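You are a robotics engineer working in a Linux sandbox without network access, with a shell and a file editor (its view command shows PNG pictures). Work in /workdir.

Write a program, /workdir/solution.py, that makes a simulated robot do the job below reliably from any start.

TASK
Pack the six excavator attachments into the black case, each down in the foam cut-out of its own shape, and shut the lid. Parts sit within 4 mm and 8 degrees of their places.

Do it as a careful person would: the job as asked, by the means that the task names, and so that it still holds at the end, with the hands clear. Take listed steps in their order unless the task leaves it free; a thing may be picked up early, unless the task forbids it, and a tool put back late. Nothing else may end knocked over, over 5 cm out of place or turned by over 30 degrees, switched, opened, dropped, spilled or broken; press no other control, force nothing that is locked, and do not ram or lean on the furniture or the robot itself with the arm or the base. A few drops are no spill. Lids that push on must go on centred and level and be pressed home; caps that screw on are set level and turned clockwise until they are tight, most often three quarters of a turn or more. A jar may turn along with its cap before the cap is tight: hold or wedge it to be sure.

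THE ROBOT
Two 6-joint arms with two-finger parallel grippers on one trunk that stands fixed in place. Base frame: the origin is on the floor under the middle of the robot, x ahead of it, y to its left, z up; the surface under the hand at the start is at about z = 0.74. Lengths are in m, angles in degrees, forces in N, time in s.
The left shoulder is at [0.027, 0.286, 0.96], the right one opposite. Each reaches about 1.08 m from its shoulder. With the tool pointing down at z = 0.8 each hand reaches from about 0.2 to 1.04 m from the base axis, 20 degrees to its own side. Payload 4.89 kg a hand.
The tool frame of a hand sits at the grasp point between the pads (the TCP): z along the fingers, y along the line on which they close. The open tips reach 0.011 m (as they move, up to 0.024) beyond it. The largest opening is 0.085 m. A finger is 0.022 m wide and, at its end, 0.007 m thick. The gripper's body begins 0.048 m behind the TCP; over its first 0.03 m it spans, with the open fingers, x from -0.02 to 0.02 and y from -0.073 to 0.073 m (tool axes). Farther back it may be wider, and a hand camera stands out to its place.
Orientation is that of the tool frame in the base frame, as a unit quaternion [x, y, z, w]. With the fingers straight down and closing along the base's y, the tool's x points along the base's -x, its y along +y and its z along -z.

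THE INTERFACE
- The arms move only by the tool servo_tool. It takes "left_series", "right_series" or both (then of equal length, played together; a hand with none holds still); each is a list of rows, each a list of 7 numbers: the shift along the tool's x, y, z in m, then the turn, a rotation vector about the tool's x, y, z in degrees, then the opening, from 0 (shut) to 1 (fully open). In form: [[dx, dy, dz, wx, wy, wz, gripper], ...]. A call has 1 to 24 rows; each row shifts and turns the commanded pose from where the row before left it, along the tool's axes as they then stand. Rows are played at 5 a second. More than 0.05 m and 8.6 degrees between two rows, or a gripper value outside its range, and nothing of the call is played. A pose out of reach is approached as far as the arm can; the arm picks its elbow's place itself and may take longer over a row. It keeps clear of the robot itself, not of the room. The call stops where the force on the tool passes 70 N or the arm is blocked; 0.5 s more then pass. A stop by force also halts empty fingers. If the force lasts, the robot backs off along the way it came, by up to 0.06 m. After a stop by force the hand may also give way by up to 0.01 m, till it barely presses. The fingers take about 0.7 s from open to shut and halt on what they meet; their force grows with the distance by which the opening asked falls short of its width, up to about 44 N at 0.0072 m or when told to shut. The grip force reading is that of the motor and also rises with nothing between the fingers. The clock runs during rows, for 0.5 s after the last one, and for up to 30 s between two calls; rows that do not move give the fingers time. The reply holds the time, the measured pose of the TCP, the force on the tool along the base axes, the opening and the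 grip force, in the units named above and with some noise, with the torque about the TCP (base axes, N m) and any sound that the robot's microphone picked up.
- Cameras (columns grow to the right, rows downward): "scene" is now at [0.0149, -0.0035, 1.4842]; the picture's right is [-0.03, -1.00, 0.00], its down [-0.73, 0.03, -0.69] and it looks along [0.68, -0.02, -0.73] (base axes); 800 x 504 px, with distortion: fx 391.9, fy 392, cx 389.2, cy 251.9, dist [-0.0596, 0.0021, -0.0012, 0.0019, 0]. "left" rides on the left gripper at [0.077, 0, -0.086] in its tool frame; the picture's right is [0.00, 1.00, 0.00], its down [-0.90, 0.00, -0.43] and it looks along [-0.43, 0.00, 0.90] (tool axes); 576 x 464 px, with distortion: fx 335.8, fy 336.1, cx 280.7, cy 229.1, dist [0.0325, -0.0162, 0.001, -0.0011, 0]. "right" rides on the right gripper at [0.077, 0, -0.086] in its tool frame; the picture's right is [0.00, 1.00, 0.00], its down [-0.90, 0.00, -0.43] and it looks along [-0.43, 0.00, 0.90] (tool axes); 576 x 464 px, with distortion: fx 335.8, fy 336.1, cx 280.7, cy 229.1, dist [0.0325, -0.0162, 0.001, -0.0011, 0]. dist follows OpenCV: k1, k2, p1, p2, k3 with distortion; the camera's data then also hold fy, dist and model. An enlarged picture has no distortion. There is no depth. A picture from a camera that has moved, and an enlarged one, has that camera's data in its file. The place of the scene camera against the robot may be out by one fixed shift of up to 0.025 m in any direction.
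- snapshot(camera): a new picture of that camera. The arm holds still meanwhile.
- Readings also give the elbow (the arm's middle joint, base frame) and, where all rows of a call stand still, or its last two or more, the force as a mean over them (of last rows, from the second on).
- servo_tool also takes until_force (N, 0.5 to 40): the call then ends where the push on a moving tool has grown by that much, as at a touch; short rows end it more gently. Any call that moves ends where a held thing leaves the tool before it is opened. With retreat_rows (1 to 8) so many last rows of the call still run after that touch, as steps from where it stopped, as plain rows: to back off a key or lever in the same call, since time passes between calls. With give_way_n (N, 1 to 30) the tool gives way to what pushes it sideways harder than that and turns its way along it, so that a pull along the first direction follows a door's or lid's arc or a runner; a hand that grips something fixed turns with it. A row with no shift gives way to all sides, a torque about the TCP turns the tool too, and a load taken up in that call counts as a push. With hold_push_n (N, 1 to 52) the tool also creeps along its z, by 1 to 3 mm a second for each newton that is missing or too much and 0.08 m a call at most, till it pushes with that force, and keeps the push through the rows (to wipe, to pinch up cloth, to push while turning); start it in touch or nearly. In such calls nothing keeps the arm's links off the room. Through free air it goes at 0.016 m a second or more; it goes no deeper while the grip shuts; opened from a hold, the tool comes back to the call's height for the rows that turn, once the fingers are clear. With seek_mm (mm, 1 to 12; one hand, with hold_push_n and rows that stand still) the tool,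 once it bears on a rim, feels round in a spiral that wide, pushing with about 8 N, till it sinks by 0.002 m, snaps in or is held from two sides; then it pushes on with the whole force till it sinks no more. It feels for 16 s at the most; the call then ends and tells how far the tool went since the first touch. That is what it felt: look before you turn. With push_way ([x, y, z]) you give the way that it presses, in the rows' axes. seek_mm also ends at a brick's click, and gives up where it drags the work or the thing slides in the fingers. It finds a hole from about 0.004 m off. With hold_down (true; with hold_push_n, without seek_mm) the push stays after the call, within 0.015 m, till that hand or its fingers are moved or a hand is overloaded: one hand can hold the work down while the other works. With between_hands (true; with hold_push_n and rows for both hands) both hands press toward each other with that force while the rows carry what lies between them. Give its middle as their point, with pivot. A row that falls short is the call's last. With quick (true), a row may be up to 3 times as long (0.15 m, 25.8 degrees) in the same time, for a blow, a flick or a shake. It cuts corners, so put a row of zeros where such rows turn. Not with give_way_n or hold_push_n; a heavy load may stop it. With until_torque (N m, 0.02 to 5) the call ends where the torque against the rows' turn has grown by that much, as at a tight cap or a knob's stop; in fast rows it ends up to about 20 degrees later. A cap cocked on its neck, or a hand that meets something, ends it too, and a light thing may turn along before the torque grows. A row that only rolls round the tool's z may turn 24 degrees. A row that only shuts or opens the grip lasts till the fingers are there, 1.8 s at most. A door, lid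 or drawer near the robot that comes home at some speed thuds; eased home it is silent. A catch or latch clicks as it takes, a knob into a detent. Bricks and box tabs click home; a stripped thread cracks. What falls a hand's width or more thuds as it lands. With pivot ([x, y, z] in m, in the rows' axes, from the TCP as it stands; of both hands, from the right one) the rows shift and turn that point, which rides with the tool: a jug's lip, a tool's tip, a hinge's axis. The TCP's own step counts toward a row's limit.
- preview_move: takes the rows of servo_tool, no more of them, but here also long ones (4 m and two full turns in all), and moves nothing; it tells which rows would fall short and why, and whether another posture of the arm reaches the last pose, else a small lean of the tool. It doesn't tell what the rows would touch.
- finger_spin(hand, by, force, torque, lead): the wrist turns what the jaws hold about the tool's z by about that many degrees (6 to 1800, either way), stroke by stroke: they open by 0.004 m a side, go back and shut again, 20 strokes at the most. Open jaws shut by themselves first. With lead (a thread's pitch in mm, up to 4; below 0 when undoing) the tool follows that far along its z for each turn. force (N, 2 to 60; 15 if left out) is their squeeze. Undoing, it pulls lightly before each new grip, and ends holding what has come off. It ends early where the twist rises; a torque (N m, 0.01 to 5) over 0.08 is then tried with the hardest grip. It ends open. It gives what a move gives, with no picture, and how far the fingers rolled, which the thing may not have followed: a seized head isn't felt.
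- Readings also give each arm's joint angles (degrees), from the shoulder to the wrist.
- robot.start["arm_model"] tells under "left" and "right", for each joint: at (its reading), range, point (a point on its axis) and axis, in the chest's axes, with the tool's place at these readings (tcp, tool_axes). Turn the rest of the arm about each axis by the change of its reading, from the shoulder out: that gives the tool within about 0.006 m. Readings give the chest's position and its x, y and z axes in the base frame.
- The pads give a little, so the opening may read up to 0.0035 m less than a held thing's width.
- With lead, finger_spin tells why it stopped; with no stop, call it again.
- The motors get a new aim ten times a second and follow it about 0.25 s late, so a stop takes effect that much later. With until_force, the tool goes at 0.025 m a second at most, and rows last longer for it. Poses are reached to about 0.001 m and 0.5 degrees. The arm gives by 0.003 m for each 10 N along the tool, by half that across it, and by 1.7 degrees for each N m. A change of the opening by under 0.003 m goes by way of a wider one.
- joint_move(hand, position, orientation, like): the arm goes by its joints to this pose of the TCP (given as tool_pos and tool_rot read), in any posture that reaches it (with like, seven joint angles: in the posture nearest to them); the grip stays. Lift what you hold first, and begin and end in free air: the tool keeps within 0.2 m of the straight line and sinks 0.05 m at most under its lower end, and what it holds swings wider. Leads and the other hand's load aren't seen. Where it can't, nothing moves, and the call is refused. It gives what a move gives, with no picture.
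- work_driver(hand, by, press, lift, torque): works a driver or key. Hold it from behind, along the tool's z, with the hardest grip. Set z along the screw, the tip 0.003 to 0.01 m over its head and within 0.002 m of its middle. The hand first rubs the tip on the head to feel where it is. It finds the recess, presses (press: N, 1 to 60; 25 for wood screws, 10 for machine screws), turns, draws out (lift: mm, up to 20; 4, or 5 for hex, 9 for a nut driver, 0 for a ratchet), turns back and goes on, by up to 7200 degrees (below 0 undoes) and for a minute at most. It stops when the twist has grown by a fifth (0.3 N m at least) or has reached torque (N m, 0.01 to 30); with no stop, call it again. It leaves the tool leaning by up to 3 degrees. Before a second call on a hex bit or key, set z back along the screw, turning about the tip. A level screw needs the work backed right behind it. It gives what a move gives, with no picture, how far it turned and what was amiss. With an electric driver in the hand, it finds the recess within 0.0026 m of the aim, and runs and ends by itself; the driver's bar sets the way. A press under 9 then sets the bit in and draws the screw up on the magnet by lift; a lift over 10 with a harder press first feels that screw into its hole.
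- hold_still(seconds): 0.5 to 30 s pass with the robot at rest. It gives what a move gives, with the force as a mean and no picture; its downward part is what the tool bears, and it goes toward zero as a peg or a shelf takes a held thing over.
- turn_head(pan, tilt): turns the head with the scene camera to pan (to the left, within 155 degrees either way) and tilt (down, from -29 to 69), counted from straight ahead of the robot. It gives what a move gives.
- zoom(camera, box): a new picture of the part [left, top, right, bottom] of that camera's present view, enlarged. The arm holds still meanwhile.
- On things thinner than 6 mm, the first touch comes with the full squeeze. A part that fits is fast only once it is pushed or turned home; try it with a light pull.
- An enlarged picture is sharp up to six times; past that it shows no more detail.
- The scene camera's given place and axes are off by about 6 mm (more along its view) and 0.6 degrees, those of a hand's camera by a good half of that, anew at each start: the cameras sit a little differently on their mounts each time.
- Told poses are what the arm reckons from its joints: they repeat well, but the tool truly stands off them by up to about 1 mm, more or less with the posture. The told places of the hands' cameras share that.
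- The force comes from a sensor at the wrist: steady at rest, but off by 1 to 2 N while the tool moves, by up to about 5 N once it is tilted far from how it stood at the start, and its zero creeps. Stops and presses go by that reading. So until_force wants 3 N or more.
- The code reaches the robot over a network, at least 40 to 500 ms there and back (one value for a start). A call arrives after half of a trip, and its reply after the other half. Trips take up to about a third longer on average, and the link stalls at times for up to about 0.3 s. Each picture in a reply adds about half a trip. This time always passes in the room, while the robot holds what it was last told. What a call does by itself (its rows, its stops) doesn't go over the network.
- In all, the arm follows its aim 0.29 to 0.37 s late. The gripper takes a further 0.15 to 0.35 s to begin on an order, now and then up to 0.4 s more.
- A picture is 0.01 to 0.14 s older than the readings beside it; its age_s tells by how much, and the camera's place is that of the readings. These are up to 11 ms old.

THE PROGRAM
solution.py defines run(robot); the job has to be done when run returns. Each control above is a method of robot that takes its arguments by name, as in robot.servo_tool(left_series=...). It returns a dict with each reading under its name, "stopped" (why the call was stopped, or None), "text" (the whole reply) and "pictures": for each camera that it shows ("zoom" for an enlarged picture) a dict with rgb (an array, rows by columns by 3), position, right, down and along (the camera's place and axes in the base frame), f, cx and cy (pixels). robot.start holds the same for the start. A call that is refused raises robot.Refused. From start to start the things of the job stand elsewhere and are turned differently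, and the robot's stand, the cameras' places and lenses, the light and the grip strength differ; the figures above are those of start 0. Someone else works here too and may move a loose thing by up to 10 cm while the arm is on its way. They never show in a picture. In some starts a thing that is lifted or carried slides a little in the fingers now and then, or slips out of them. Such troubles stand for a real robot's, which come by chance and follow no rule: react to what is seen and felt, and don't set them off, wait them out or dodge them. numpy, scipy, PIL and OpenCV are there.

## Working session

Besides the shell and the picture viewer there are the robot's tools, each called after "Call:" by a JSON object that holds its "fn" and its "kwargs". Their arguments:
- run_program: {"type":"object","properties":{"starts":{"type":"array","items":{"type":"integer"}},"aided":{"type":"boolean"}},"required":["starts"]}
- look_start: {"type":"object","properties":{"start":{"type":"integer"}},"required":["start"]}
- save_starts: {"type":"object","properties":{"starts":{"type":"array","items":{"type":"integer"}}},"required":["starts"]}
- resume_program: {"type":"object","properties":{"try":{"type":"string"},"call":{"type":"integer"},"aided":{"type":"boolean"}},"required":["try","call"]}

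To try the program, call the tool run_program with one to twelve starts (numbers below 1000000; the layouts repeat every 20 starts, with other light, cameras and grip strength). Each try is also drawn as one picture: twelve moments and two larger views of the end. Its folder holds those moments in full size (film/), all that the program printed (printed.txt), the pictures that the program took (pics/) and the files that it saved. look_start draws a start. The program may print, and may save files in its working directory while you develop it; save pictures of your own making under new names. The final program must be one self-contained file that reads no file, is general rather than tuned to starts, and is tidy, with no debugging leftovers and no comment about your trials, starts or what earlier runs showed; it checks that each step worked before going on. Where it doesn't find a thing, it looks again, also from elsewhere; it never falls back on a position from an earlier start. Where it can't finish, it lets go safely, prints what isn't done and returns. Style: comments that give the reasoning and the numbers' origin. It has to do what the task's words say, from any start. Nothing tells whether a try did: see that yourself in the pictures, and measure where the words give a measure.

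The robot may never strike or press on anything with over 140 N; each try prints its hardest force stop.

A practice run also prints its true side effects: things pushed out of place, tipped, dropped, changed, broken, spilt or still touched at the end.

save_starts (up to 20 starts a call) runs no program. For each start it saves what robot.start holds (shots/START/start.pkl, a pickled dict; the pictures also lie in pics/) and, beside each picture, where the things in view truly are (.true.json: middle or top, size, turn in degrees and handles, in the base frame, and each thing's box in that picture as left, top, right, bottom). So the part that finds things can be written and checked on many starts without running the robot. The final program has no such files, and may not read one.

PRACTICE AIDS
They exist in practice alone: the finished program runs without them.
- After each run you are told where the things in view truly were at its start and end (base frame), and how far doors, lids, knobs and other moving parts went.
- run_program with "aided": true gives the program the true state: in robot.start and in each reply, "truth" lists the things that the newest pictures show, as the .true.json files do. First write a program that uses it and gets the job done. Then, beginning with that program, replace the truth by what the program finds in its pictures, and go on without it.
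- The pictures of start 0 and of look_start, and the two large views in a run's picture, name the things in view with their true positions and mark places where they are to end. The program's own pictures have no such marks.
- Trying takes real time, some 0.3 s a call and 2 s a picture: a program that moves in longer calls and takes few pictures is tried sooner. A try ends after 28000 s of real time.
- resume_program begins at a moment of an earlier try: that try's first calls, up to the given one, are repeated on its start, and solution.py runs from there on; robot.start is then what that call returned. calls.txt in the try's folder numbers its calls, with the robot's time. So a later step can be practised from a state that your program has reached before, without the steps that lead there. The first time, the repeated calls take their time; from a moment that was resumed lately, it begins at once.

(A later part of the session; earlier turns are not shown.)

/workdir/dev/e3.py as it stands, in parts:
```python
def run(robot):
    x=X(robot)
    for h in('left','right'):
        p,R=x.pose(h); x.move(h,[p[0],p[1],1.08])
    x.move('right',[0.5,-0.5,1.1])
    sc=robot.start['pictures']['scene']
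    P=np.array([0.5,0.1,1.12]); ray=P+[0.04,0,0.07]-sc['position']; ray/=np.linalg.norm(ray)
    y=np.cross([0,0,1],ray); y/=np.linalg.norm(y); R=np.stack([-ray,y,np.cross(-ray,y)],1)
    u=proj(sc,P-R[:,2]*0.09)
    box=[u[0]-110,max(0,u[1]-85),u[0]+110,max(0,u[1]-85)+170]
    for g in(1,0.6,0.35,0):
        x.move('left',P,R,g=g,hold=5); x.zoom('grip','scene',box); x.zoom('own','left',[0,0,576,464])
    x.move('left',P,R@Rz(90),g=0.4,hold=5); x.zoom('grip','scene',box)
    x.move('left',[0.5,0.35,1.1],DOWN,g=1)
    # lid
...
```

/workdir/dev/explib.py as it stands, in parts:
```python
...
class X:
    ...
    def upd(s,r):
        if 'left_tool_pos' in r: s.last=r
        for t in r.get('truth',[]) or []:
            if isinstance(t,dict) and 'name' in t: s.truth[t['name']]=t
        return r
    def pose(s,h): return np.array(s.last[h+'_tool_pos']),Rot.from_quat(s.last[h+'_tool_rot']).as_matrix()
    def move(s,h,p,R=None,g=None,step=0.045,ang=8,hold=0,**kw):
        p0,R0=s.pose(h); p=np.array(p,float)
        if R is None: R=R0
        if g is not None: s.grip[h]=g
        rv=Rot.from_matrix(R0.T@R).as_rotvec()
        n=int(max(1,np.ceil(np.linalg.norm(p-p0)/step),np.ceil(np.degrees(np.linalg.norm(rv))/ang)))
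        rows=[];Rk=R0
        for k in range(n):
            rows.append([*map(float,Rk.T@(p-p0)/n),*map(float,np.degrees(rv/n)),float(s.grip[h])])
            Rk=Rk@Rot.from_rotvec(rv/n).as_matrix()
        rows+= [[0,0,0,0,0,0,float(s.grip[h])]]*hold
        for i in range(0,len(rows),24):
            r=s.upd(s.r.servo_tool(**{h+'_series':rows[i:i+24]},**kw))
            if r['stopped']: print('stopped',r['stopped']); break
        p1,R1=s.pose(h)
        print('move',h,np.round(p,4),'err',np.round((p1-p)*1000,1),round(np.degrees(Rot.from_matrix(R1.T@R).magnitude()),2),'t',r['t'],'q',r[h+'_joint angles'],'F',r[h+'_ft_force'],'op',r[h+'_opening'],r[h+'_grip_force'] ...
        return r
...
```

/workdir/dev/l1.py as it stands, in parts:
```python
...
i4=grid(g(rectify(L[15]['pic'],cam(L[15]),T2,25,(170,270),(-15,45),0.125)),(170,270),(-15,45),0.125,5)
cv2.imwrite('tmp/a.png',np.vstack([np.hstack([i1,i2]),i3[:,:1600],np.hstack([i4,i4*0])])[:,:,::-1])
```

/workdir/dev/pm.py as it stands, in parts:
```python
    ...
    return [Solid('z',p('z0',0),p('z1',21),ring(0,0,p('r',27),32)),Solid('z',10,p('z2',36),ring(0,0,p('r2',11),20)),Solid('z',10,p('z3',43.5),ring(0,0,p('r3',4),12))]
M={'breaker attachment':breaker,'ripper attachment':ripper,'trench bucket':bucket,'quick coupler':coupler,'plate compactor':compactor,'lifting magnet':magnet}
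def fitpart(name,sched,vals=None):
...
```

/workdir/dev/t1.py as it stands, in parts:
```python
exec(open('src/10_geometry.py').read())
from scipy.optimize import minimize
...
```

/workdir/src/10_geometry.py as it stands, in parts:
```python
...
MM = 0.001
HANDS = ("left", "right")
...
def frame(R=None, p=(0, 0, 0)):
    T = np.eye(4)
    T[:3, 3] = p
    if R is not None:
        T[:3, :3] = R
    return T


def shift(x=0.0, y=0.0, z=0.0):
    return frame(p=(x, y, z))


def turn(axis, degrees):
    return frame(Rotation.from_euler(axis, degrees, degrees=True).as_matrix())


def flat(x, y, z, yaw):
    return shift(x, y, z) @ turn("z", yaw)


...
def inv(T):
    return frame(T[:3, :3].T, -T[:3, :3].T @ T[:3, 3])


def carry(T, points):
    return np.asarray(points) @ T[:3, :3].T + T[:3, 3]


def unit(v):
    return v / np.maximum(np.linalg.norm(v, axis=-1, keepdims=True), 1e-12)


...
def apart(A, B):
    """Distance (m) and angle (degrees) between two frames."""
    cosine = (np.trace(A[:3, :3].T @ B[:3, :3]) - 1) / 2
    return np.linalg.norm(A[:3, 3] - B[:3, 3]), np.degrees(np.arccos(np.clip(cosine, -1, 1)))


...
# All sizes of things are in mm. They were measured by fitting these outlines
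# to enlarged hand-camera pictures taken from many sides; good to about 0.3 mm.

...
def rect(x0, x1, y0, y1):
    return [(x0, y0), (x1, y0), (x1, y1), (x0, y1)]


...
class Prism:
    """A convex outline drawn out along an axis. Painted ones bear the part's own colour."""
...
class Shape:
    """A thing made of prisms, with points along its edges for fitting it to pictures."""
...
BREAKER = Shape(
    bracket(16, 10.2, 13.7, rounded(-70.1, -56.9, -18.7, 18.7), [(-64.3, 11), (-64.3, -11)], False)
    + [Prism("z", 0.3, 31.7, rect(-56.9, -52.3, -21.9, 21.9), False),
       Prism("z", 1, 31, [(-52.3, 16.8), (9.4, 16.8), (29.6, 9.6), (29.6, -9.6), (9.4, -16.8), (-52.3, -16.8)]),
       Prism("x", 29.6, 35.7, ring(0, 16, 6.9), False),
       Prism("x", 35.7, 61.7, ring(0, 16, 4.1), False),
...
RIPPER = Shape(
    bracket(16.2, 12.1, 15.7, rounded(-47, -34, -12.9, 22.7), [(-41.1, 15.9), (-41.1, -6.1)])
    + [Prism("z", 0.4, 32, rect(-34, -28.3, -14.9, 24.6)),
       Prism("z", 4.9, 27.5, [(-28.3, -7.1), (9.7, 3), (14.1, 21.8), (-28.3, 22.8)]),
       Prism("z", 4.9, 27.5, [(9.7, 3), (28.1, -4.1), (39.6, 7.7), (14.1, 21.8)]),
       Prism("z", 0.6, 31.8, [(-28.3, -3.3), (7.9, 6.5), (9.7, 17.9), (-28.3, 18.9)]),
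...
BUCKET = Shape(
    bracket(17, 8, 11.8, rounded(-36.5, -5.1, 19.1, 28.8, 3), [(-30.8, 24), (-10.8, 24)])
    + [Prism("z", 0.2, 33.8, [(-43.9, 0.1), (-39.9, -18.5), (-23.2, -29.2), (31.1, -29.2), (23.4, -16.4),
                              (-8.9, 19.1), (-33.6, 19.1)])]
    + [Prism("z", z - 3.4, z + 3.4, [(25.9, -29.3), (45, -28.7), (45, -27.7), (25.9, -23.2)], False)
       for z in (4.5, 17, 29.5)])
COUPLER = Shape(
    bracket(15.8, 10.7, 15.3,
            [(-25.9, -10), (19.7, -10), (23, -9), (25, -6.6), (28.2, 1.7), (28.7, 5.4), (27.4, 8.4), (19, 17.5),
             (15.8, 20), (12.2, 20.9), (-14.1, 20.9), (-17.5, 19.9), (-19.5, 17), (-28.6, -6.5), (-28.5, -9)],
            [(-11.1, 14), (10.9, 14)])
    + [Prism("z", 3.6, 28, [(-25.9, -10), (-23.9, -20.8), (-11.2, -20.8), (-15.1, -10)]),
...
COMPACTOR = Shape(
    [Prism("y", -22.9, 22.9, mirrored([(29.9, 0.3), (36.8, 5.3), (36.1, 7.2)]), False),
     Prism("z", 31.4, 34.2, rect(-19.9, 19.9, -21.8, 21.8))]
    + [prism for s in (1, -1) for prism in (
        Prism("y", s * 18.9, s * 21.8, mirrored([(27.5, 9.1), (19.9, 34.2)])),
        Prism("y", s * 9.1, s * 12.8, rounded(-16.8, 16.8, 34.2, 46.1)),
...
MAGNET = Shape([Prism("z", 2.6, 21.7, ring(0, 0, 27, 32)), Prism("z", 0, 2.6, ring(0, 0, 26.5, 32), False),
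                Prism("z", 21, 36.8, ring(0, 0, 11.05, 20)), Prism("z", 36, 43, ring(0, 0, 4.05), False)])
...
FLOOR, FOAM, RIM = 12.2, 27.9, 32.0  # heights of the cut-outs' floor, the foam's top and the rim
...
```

```bash
cd /workdir; cat > dev/t2.py <<'EOF'
exec(open('src/10_geometry.py').read())
import pickle,json,sys; sys.path.insert(0,'dev')
SH={'breaker attachment':BREAKER,'trench bucket':BUCKET,'ripper attachment':RIPPER,'plate compactor':COMPACTOR,'lifting magnet':MAGNET,'quick coupler':COUPLER}
def und(p):
    K=np.array([[p['f'],0,p['cx']],[0,p['fy'],p['cy']],[0,0,1]]); return cv2.undistort(p['rgb'],K,np.array(p['dist']))
def pr(p,P): d=P-p['position']; z=d@p['along']; return np.c_[p['f']*(d@p['right'])/z+p['cx'],p['f']*(d@p['down'])/z+p['cy']]
pl=np.full((1000,1500,3),255,np.uint8); col=[(200,180,0),(90,90,90),(255,0,0),(255,128,0),(0,160,0),(0,0,255)]
for i in range(20):
    s=pickle.load(open(f'shots/{i}/start.pkl','rb'))
    for c in('left','right'):
        p=s['pictures'][c]; im=und(p); Lg=np.log(cv2.GaussianBlur(im.astype(np.float32),(0,0),0.8)+4)
        F=np.stack([Lg[...,0]-Lg[...,1],Lg[...,2]-Lg[...,1],Lg[...,1]],-1)
        m=(F[...,0]>0)&(F[...,0]<.25)&(F[...,1]<-0.17)&(F[...,1]>-.6)&(F[...,2]>4.2); t=np.median(F[m],0)
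        print(i,c,t.round(2),np.percentile(F[m]-t,[2,98],axis=0).round(2).T.tolist()) if i%3==0 else 0
        def plot(v,cl):
            for a in v[np.random.permutation(len(v))[:150]]:
                cv2.circle(pl,(int(350+a[0]*300),int(600-a[1]*250)),1,cl,-1); cv2.circle(pl,(int(1300+a[2]*150),int(600-a[1]*250)),1,cl,-1)
        plot(F[m]-t,(255,0,255))
        for th in json.load(open(f'shots/{i}/pics/000_{c}.true.json'))['things']:
            if th['name'] in SH:
                T=flat(*th['centre'][:2],.74,th['yaw']); M=np.zeros(im.shape[:2],np.uint8)
                for q in SH[th['name']].prisms:
                    if q.painted: cv2.fillConvexPoly(M,cv2.convexHull(pr(p,carry(T,q.corners)).astype(np.int32)),1)
                M=cv2.erode(M,np.ones((11,11))); M[270:]=0; M[:,:15]=0; M[:,-15:]=0
                plot(F[M>0]-t,col[list(SH).index(th['name'])])
for v in np.arange(-2,2.6,.5):
    cv2.line(pl,(int(350+v*300),0),(int(350+v*300),1000),(200,200,200)); cv2.line(pl,(0,int(600-v*250)),(1500,int(600-v*250)),(200,200,200)); cv2.putText(pl,str(v),(int(350+v*300),15),0,.5,(0,0,0));cv2.putText(pl,str(v),(0,int(600-v*250)),0,.5,(0,0,0))
    if v<=.5: cv2.putText(pl,str(v),(int(1300+v*150),990),0,.5,(0,0,0))
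cv2.imwrite('tmp/a.png',cv2.resize(pl,None,fx=.8,fy=.8,interpolation=cv2.INTER_AREA)[:,:,::-1])
EOF
python3 dev/t2.py
```

```text
0 left [ 0.12 -0.23  4.67] [[-0.03, 0.04], [-0.06, 0.05], [-0.42, 0.2]]
0 right [ 0.12 -0.21  4.99] [[-0.02, 0.03], [-0.03, 0.04], [-0.59, 0.14]]
3 left [ 0.16 -0.26  5.15] [[-0.02, 0.04], [-0.06, 0.04], [-0.59, 0.15]]
3 right [ 0.09 -0.23  5.17] [[-0.02, 0.03], [-0.05, 0.04], [-0.5, 0.18]]
6 left [ 0.07 -0.27  5.09] [[-0.02, 0.03], [-0.06, 0.09], [-0.5, 0.22]]
6 right [ 0.1  -0.24  4.8 ] [[-0.02, 0.03], [-0.09, 0.07], [-0.37, 0.21]]
9 left [ 0.12 -0.25  4.84] [[-0.02, 0.1], [-0.11, 0.05], [-0.52, 0.19]]
9 right [ 0.13 -0.25  5.08] [[-0.02, 0.03], [-0.05, 0.08], [-0.48, 0.21]]
12 left [ 0.16 -0.31  4.92] [[-0.03, 0.04], [-0.04, 0.13], [-0.48, 0.18]]
12 right [ 0.17 -0.29  4.97] [[-0.03, 0.03], [-0.06, 0.11], [-0.49, 0.21]]
15 left [ 0.14 -0.23  5.1 ] [[-0.03, 0.03], [-0.06, 0.06], [-0.58, 0.21]]
15 right [ 0.17 -0.25  5.09] [[-0.04, 0.03], [-0.06, 0.08], [-0.45, 0.29]]
18 left [ 0.18 -0.29  5.18] [[-0.02, 0.04], [-0.05, 0.11], [-0.55, 0.16]]
18 right [ 0.12 -0.25  5.08] [[-0.02, 0.03], [-0.05, 0.08], [-0.57, 0.15]]
```

View /workdir/tmp/a.png

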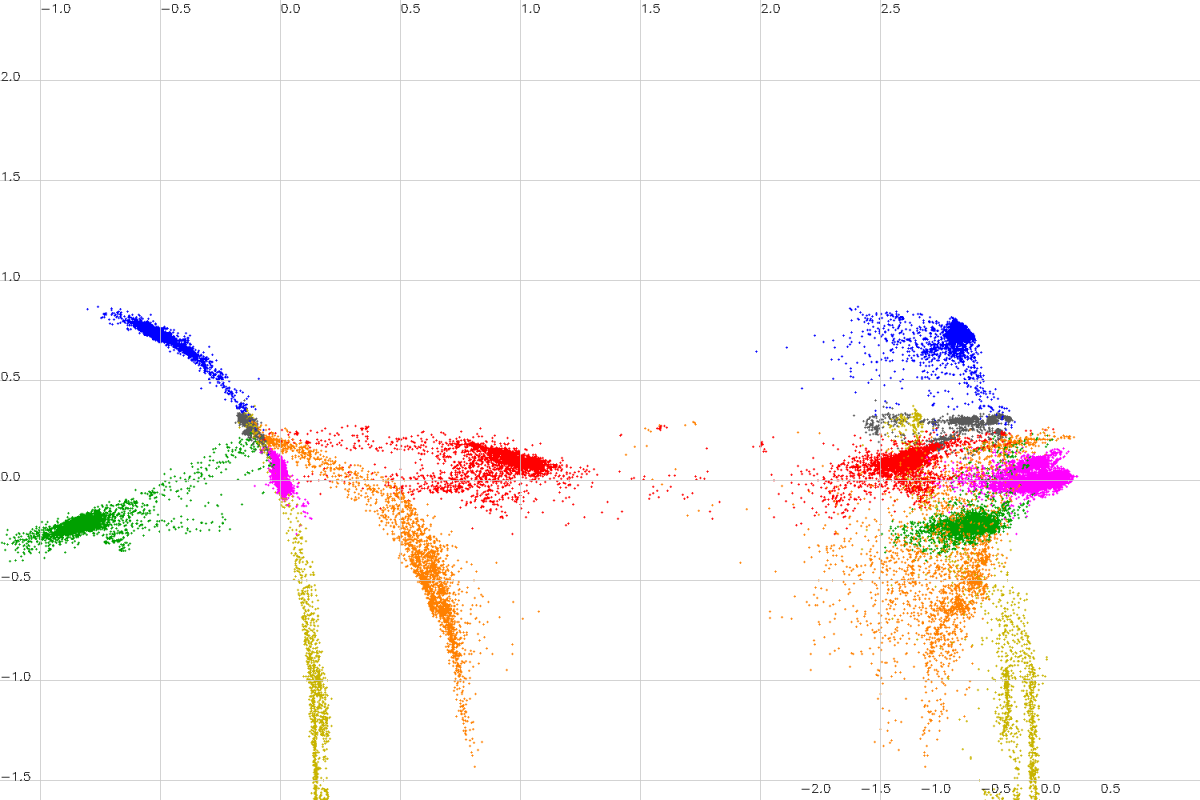

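```bash
cd /workdir; cat >> src/10_geometry.py <<'EOF'

# The lid's frame: origin on the hinge; at 0 degrees its axes are the case's.
HINGE = shift(0, 108 * MM, RIM * MM)
LID_OPEN = 100.0  # it rests on its stop
LID_FRONT, LID_THICK = -213.5, 37.5
LIP = (-25, 25, -225, LID_FRONT, 8, 12)  # the finger lip in the middle of the lid's front


def box(x0, x1, y0, y1, z0, z1):
    return Prism("z", z0, z1, rect(x0, x1, y0, y1))


LID = Shape([box(-150.5, 150.5, LID_FRONT, -2.5, 0, LID_THICK), box(*LIP)], 3 * MM)
# It is a shallow tray, and the fingers' knuckles may reach into it: top, four walls, lip and latches.
LID_BOXES = [box(-150.5, 150.5, LID_FRONT, -2.5, 24, LID_THICK), box(*LIP),
             box(-150.5, 150.5, LID_FRONT, -206, 0, 24), box(-150.5, 150.5, -10, -2.5, 0, 24),
             box(-150.5, -143, LID_FRONT, -2.5, 0, 24), box(143, 150.5, LID_FRONT, -2.5, 0, 24),
             box(-104, -78, -216.5, LID_FRONT, 0, 17), box(78, 104, -216.5, LID_FRONT, 0, 17)]
BASE_BOXES = [box(-150.5, 150.5, -105.5, 105.5, 0, FOAM),
              box(-150.5, 150.5, -108.5, -98.5, 0, RIM), box(-150.5, 150.5, 98.5, 111, 0, RIM),
              box(-150.5, -143.4, -105.5, 105.5, 0, RIM), box(143.4, 150.5, -105.5, 105.5, 0, RIM)]


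def lid_frame(case, degrees=LID_OPEN):
    return case @ HINGE @ turn("x", -degrees)


# A grip in a part's frame (mm): where the middle between the fingertips goes, the direction in which
# the fingers close, the width between them, and a penalty for a less sure hold. The tips stay 19 mm
# or more over the part's foot, since the cut-outs are 15.7 mm deep and have no room for fingers.
Grip = namedtuple("Grip", "x y z direction width penalty")
# seat: where the part's outline has the same 1.5 mm of room all round in its cut-out.
# turns: the turns about its upright that leave it the same.
Part = namedtuple("Part", "name shape colour seat turns grips")
PARTS = [
    Part("compactor", COMPACTOR, "orange", flat(-27 * MM, -45 * MM, FLOOR * MM, 90), (0, 180),
         [Grip(0, 0, 22, 90, 43.6, 0), Grip(0, 0, 22, 0, 39.8, 2)]),
    Part("breaker", BREAKER, "yellow", flat(-59.8 * MM, 52.05 * MM, FLOOR * MM, 0), (0,),
         [Grip(-16, 0, 19, 90, 33.6, 0), Grip(-2, 0, 19, 90, 33.6, 1), Grip(-32, 0, 19, 90, 33.6, 1)]),
    Part("bucket", BUCKET, "grey", flat(79.7 * MM, 49.2 * MM, FLOOR * MM, 0), (0,),
         [Grip(-15.5, -0.2, 19.5, 90, 58, 0), Grip(-20.5, -3, 21, 42.3, 48.3, 2)]),
    Part("ripper", RIPPER, "red", flat(-95.1 * MM, -38.8 * MM, FLOOR * MM, 90), (0,),
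         [Grip(-31.1, 4.85, 19, 90, 39.5, 0), Grip(7.7, 10.8, 18.5, 88.7, 22.5, 1)]),
    Part("coupler", COUPLER, "blue", flat(114.1 * MM, -46.9 * MM, FLOOR * MM, 90), (0,),
         [Grip(1.7, 3.6, 20, -21.1, 50, 0), Grip(10.5, 0.05, 22, 90, 41.7, 2), Grip(-12.5, 0.05, 22, 90, 41.7, 2)]),
    Part("magnet", MAGNET, "green", flat(40 * MM, -55 * MM, FLOOR * MM, 0), tuple(range(0, 360, 30)),
         [Grip(0, 0, 27, direction, 22.1, 0) for direction in range(0, 180, 30)]),
]
EOF
cat > src/30_arm.py <<'EOF'


# ------------------------------------------------------------------ the arms and their room

FULL_OPENING = 0.085
DOWN = frame(np.diag([-1.0, 1.0, -1.0]))  # the tool pointing down, its camera on the robot's side


def tip_reach(opening):
    """How far the fingertips pass the TCP: the 57 mm links swing them from 24 mm (shut) to 11 mm (open)."""
    return 0.0243 - 0.057 + np.sqrt(0.057 ** 2 - (opening / 2 - 0.006) ** 2)


def hand_balls(opening):
    """Balls (x, y, z, radius) in the tool frame that cover the gripper, read off pictures of its sides.
    The first eight are the corners of the fingertips."""
    u, t, k = opening / 2 / MM, tip_reach(opening) / MM, opening / FULL_OPENING
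    balls = [(x, s * (u + y), t, 0) for s in (1, -1) for x in (-11, 11) for y in (0, 7)]
    for s in (1, -1):
        balls += [(x, s * (u + 6.5), t - z, 7) for x in (-5, 5) for z in (11, 24, 37)]
        outer = np.linspace((u + 22, t - 48), (55 + 9 * k, -62 - 24 * k), 4)
        inner = np.linspace((u + 6, t - 46), (13, -76), 3)
        balls += [(0, s * y, z, 9) for y, z in outer]
        balls += [(x, s * y, z, 8) for y, z in inner for x in (-11, 11)]
        balls += [(0, s * 22, -85, 21)]
    balls += [(0, 0, -68, 21), (81, 0, -102, 21), (55, 0, -118, 10), (-42, 0, -95, 17), (-42, 0, -110, 17),
              (-41, 0, -177, 7)]
    balls += [(0, 0, z, 39.5) for z in range(-125, -270, -18)]
    return np.array(balls) * MM


def finger_shape(opening):
    """The fingers as the hand's own camera sees them: what they may hide."""
    u, t = opening / 2 / MM, tip_reach(opening) / MM
    prisms = [box(-21, 21, -45, 45, -100, -47)]
    for s in (1, -1):
        prisms += [box(-11.2, 11.2, s * u, s * (u + 13), t - 42, t),
                   Prism("x", -20, 20, [(s * (u - 3), t - 40), (s * (u + 30), t - 38), (s * 75, -90), (s * 5, -75)])]
    return Shape(prisms, 1.0)


class Arm:
    """Closed-form kinematics of one arm in the posture it starts in: elbow up, wrist towards the robot."""

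    def __init__(self, model, chest):
        point, axis = np.array(model["point"]) + chest, np.array(model["axis"])

        def across(a, b):
            return np.linalg.norm(np.cross(point[a] - point[b], axis[1]))
        self.shoulder = np.r_[point[0, :2], point[1, 2]]
        self.upper, self.fore = across(3, 1), across(4, 3)
        self.offset = (point[5] - point[0]) @ axis[1]
        self.wrist = abs((point[6] - point[5]) @ axis[5])
        self.tool = abs((np.array(model["tcp"]) + chest - point[5]) @ axis[6])

    def solve(self, tools):
        """For tool poses: reach to spare (m; below 0 if there is no sound posture), the last joint's
        angle and balls that cover the forearm and the wrist."""
        z = tools[:, :3, 2]
        centre = tools[:, :3, 3] - self.tool * z
        d = centre - self.shoulder
        radius = np.maximum(np.hypot(d[:, 0], d[:, 1]), 0.15)
        heading = np.arctan2(d[:, 1], d[:, 0]) - np.arcsin(self.offset / radius)
        ahead = np.c_[np.cos(heading), np.sin(heading), 0 * heading]
        left = np.c_[-np.sin(heading), np.cos(heading), 0 * heading]
        link = unit(np.cross(z, left))
        wrist2 = centre - self.wrist * link
        wrist1 = wrist2 - self.offset * left
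        span = wrist1 - self.shoulder
        length = np.linalg.norm(span, axis=1)
        spare = self.upper + self.fore - length
        cosine = np.clip((self.upper ** 2 + length ** 2 - self.fore ** 2) / (2 * self.upper * length), -1, 1)
        way = unit(span)
        elbow = self.shoulder + self.upper * (way * cosine[:, None] + np.cross(way, left) * np.sqrt(1 - cosine ** 2)[:, None])
        roll = np.degrees(np.arctan2(-(tools[:, :3, 1] * link).sum(1), -(tools[:, :3, 0] * link).sum(1)))
        # Not sound: the last joint near its stop (175 degrees), the tool near the wrist's axis or folded
        # back on the forearm, or the arm folded up close to the trunk.
        sound = ((np.abs(roll) < 170) & (np.abs((z * left).sum(1)) < 0.8) & (length > 0.25)
                 & ((z * unit(wrist1 - elbow)).sum(1) > -0.6) & ((link * ahead).sum(1) > -0.2))
        outward = -np.sign(self.offset) * left
        # The wrist's housings are 79 mm thick and stand 55 mm past their joints; the forearm is 86 mm thick.
        chains = [(centre, wrist2 - 0.025 * link, 8, 0.041), (wrist2, wrist1 + 0.025 * outward, 9, 0.041),
                  (wrist1, elbow, 16, 0.044)]
        balls = [np.c_[a + (b - a) * t, np.full(len(z), r)] for a, b, n, r in chains for t in np.linspace(0, 1, n)]
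        return np.where(sound, spare, -1.0), roll, np.stack(balls, 1)


class Obstacles:
    """Boxes (the bounds of prisms, each in its own frame) and the table's top."""

    def __init__(self, table_z, groups):
        self.table_z = table_z
        self.groups = []
        for pose, prisms in groups:
            lo, hi = (np.array([bound(p.corners, 0) for p in prisms]) for bound in (np.min, np.max))
            self.groups.append((inv(pose), (lo + hi) / 2, (hi - lo) / 2, lo.min(0), hi.max(0)))

    def room(self, balls, enough=0.03):
        """The gap between each ball and the nearest obstacle; gaps over enough are not told apart."""
        flat_balls = balls.reshape(-1, 4)
        gap = np.minimum(flat_balls[:, 2] - flat_balls[:, 3] - self.table_z, enough)
        for to_local, middle, half, lo, hi in self.groups:
            p = carry(to_local, flat_balls[:, :3])
            near = np.flatnonzero(np.maximum(lo - p, p - hi).max(1) < flat_balls[:, 3] + enough)
            d = np.abs(p[near, None] - middle) - half
            distance = np.linalg.norm(np.maximum(d, 0), axis=2) + np.minimum(d.max(2), 0)
            gap[near] = np.minimum(gap[near], distance.min(1) - flat_balls[near, 3])
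        return gap.reshape(balls.shape[:-1])


def placed(tools, balls):
    centres = np.einsum("nij,kj->nki", tools[:, :3, :3], balls[:, :3]) + tools[:, None, :3, 3]
    return np.concatenate([centres, np.broadcast_to(balls[:, 3:], centres.shape[:2] + (1,))], 2)


def grip_frame(grip, flip, lean):
    """The tool's pose in the part's frame. It may lean about the line on which the fingers close; the
    tips are then raised by as much as their lower corner dips."""
    z = grip.z + 11 * abs(np.sin(np.radians(lean)))
    return (flat(grip.x * MM, grip.y * MM, z * MM, grip.direction - 90 + flip) @ DOWN @ turn("y", lean)
            @ shift(z=-tip_reach(grip.width * MM)))
EOF
cat > dev/layouts.py <<'EOF'
import json,pickle
NAMES={'breaker':'breaker attachment','bucket':'trench bucket','ripper':'ripper attachment','compactor':'plate compactor','magnet':'lifting magnet','coupler':'quick coupler'}
def layout(i):
    d={}
    for c in ['scene','left','right']:
        for t in json.load(open(f'shots/{i}/pics/000_{c}.true.json'))['things']: d[t['name']]=t
    f=lambda t:flat(*t['centre'][:2],.74,t['yaw'])
    return f(d['attachment case']),{k:f(d[v]) for k,v in NAMES.items()},pickle.load(open(f'shots/{i}/start.pkl','rb'))
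EOF
cat > dev/t3.py <<'EOF'
for f in('src/10_geometry.py','src/30_arm.py','dev/layouts.py'): exec(open(f).read())
for i in range(20):
    case,P,s=layout(i); arms={h:Arm(s['arm_model'][h],np.array(s['chest position'])) for h in HANDS}
    if i==0:
        print(vars(arms['left']),vars(arms['right']))
        for h in HANDS:
            T=frame(Rotation.from_quat(s[h+'_tool_rot']).as_matrix(),s[h+'_tool_pos']); sp,ro,b=arms[h].solve(T[None]); print(sp,ro,b[0,-1],s[h+'_elbow'],s[h+'_joint angles'])
        print([(h,(inv(frame(Rotation.from_quat(layout(k)[2][h+'_tool_rot']).as_matrix(),layout(k)[2][h+'_tool_pos']))@np.r_[layout(k)[2]['pictures'][h]['position'],1]).round(4)[:3], round(layout(k)[2]['pictures'][h]['f']),layout(k)[2]['pictures'][h]['along']) for k in(1,2,3) for h in HANDS])
    out=[]
    for part in PARTS:
        base=[(case,BASE_BOXES),(lid_frame(case),LID_BOXES)]
        O1=Obstacles(.74,base+[(P[q.name],q.shape.prisms) for q in PARTS if q is not part])
        O2=Obstacles(.74,base+[(case@q.seat,q.shape.prisms) for q in PARTS if q is not part])
        best=(-9,);bp=(-9,);bq=(-9,)
        for h in HANDS:
            for gi,g in enumerate(part.grips):
                C=[(f,l) for f in(0,180) for l in(0,4,-4,8,-8,12,-12,16,-16,20,-20,25,-25,30,-30)]; G=np.array([grip_frame(g,*c) for c in C])
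                def ev(T,O,w):
                    sp,ro,b=arms[h].solve(T); hb=O.room(placed(T,hand_balls(w)))
                    return np.minimum(np.where(sp>0.003,1,np.minimum(-0.1,sp)),np.minimum(np.minimum(O.room(b).min(1),hb[:,20:].min(1)),hb[:,:20].min(1)+0.008))
                a=ev(P[part.name]@G,O1,g.width*MM+.012)
                b=np.max([ev(case@part.seat@turn('z',t)@G,O2,g.width*MM+.006) for t in part.turns],0)
                for k,c in enumerate(C):
                    pen=abs(c[1])*.0001+g.penalty*.001
                    for v,nm in((min(a[k],b[k]),0),(a[k],1),(b[k],2)):
                        e=(min(v,.008)-pen,h[0],gi,c[1],round(v*1000))
                        if nm==0: best=max(best,e)
                        if nm==1: bp=max(bp,e)
                        if nm==2: bq=max(bq,e)
        out.append(f"{part.name[:4]}:{best[1:]}".replace(' ','').replace("'",'')+('' if best[4]>=4 else f" !!pick{bp[1:]} place{bq[1:]}"))
    print(i,' '.join(out))
EOF
python3 dev/t3.py
```

```text
{'shoulder': array([0.0599, 0.42  , 0.9601]), 'upper': np.float64(0.4250093156048764), 'fore': np.float64(0.392051737257136), 'offset': np.float64(-0.13395521999999993), 'wrist': np.float64(0.09999485999999998), 'tool': np.float64(0.24209758999999997)} {'shoulder': array([ 0.0599, -0.42  ,  0.9601]), 'upper': np.float64(0.42496270918338674), 'fore': np.float64(0.39205296420258534), 'offset': np.float64(0.13398906000000002), 'wrist': np.float64(0.10001401000000004), 'tool': np.float64(0.24203159999999999)}
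[0.1956351] [14.02250181] [0.18719119 0.38820964 1.36435146 0.044     ] [0.1862, 0.3811, 1.3641] [14.0, 18.0, 0.0, 81.1, 99.0, 90.0, 14.0]
[0.29503233] [15.7080183] [ 0.14307322 -0.4433915   1.37618696  0.044     ] [0.1449, -0.4371, 1.3759] [-15.7, 11.7, 0.0, 100.7, 112.4, 90.0, -15.7]
[('left', array([ 0.0783,  0.0003, -0.0859]), 336, array([ 0.4297, -0.    , -0.903 ])), ('right', array([ 0.0776, -0.    , -0.0863]), 336, array([ 4.291e-01,  1.000e-04, -9.032e-01])), ('left', array([ 0.0757,  0.0001, -0.0864]), 336, array([ 4.294e-01, -2.000e-04, -9.031e-01])), ('right', array([ 0.0758,  0.0002, -0.0864]), 336, array([ 4.298e-01, -5.000e-04, -9.029e-01])), ('left', array([ 0.0769,  0.0007, -0.0863]), 336, array([ 4.295e-01, -4.000e-04, -9.031e-01])), ('right', array([ 0.0774,  0.0006, -0.0863]), 336, array([ 0.4325,  0.0019, -0.9016]))]
0 comp:(r,0,0,11) brea:(l,0,0,8) buck:(r,0,0,9) ripp:(r,0,0,8) coup:(r,0,0,9) magn:(r,4,-20,8)
1 comp:(r,0,0,11) brea:(l,0,4,8) buck:(r,0,8,10) ripp:(r,0,0,8) coup:(r,2,-8,9) magn:(r,5,0,16)
2 comp:(r,0,4,12) brea:(r,0,4,8) buck:(r,0,30,11) ripp:(r,0,0,8) coup:(r,0,0,9) magn:(r,5,0,16)
3 comp:(r,0,0,8) brea:(r,0,0,8) buck:(r,0,0,9) ripp:(r,0,0,8) coup:(l,0,0,9) magn:(r,5,0,16)
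4 comp:(r,0,0,11) brea:(l,0,0,8) buck:(r,0,0,9) ripp:(r,0,0,8) coup:(r,2,-4,8) magn:(r,5,0,16)
5 comp:(r,0,0,11) brea:(l,0,0,8) buck:(l,0,0,9) ripp:(r,0,0,8) coup:(l,0,0,9) magn:(r,5,0,16)
6 comp:(r,0,0,11) brea:(r,0,0,8) buck:(r,0,0,9) ripp:(r,0,0,8) coup:(l,0,0,9) magn:(r,5,0,16)
7 comp:(r,0,0,9) brea:(l,0,0,8) buck:(r,1,-8,11) ripp:(l,1,-8,8) coup:(r,0,0,9) magn:(r,5,0,16)
8 comp:(r,0,0,11) brea:(l,0,0,8) buck:(r,0,0,8) ripp:(r,1,0,7) coup:(l,0,0,9) magn:(l,5,0,16)
9 comp:(r,0,0,8) brea:(l,0,0,8) buck:(r,0,0,9) ripp:(r,0,0,8) coup:(l,0,0,9) magn:(l,5,0,16)
10 comp:(r,0,0,11) brea:(l,0,0,8) buck:(r,0,16,10) ripp:(r,0,0,8) coup:(l,0,0,9) magn:(r,5,0,16)
11 comp:(r,0,0,11) brea:(r,0,0,8) buck:(r,0,0,9) ripp:(r,0,0,8) coup:(l,0,0,9) magn:(l,5,0,16)
12 comp:(r,0,0,11) brea:(l,0,0,8) buck:(r,0,0,9) ripp:(r,0,0,8) coup:(l,0,0,9) magn:(l,5,0,16)
13 comp:(r,0,0,11) brea:(l,0,0,8) buck:(r,0,0,9) ripp:(r,0,4,9) coup:(r,0,0,9) magn:(l,5,0,16)
14 comp:(r,0,0,11) brea:(l,0,-8,9) buck:(r,0,0,9) ripp:(r,0,0,8) coup:(l,0,0,9) magn:(r,5,0,16)
15 comp:(r,0,0,11) brea:(l,0,4,8) buck:(r,0,0,9) ripp:(r,0,0,8) coup:(l,0,-4,10) magn:(r,5,0,16)
16 comp:(r,0,0,11) brea:(l,1,0,8) buck:(r,0,-8,10) ripp:(r,0,0,8) coup:(l,0,0,9) magn:(r,5,0,16)
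17 comp:(r,0,0,11) brea:(l,0,0,8) buck:(r,0,-4,10) ripp:(r,0,0,8) coup:(l,0,0,9) magn:(r,5,0,16)
18 comp:(r,0,0,11) brea:(l,0,0,8) buck:(r,0,0,9) ripp:(r,0,0,8) coup:(l,0,0,9) magn:(r,3,-16,9)
19 comp:(r,0,0,11) brea:(l,0,0,8) buck:(r,0,0,9) ripp:(r,0,0,8) coup:(l,0,0,9) magn:(r,5,0,12)
```

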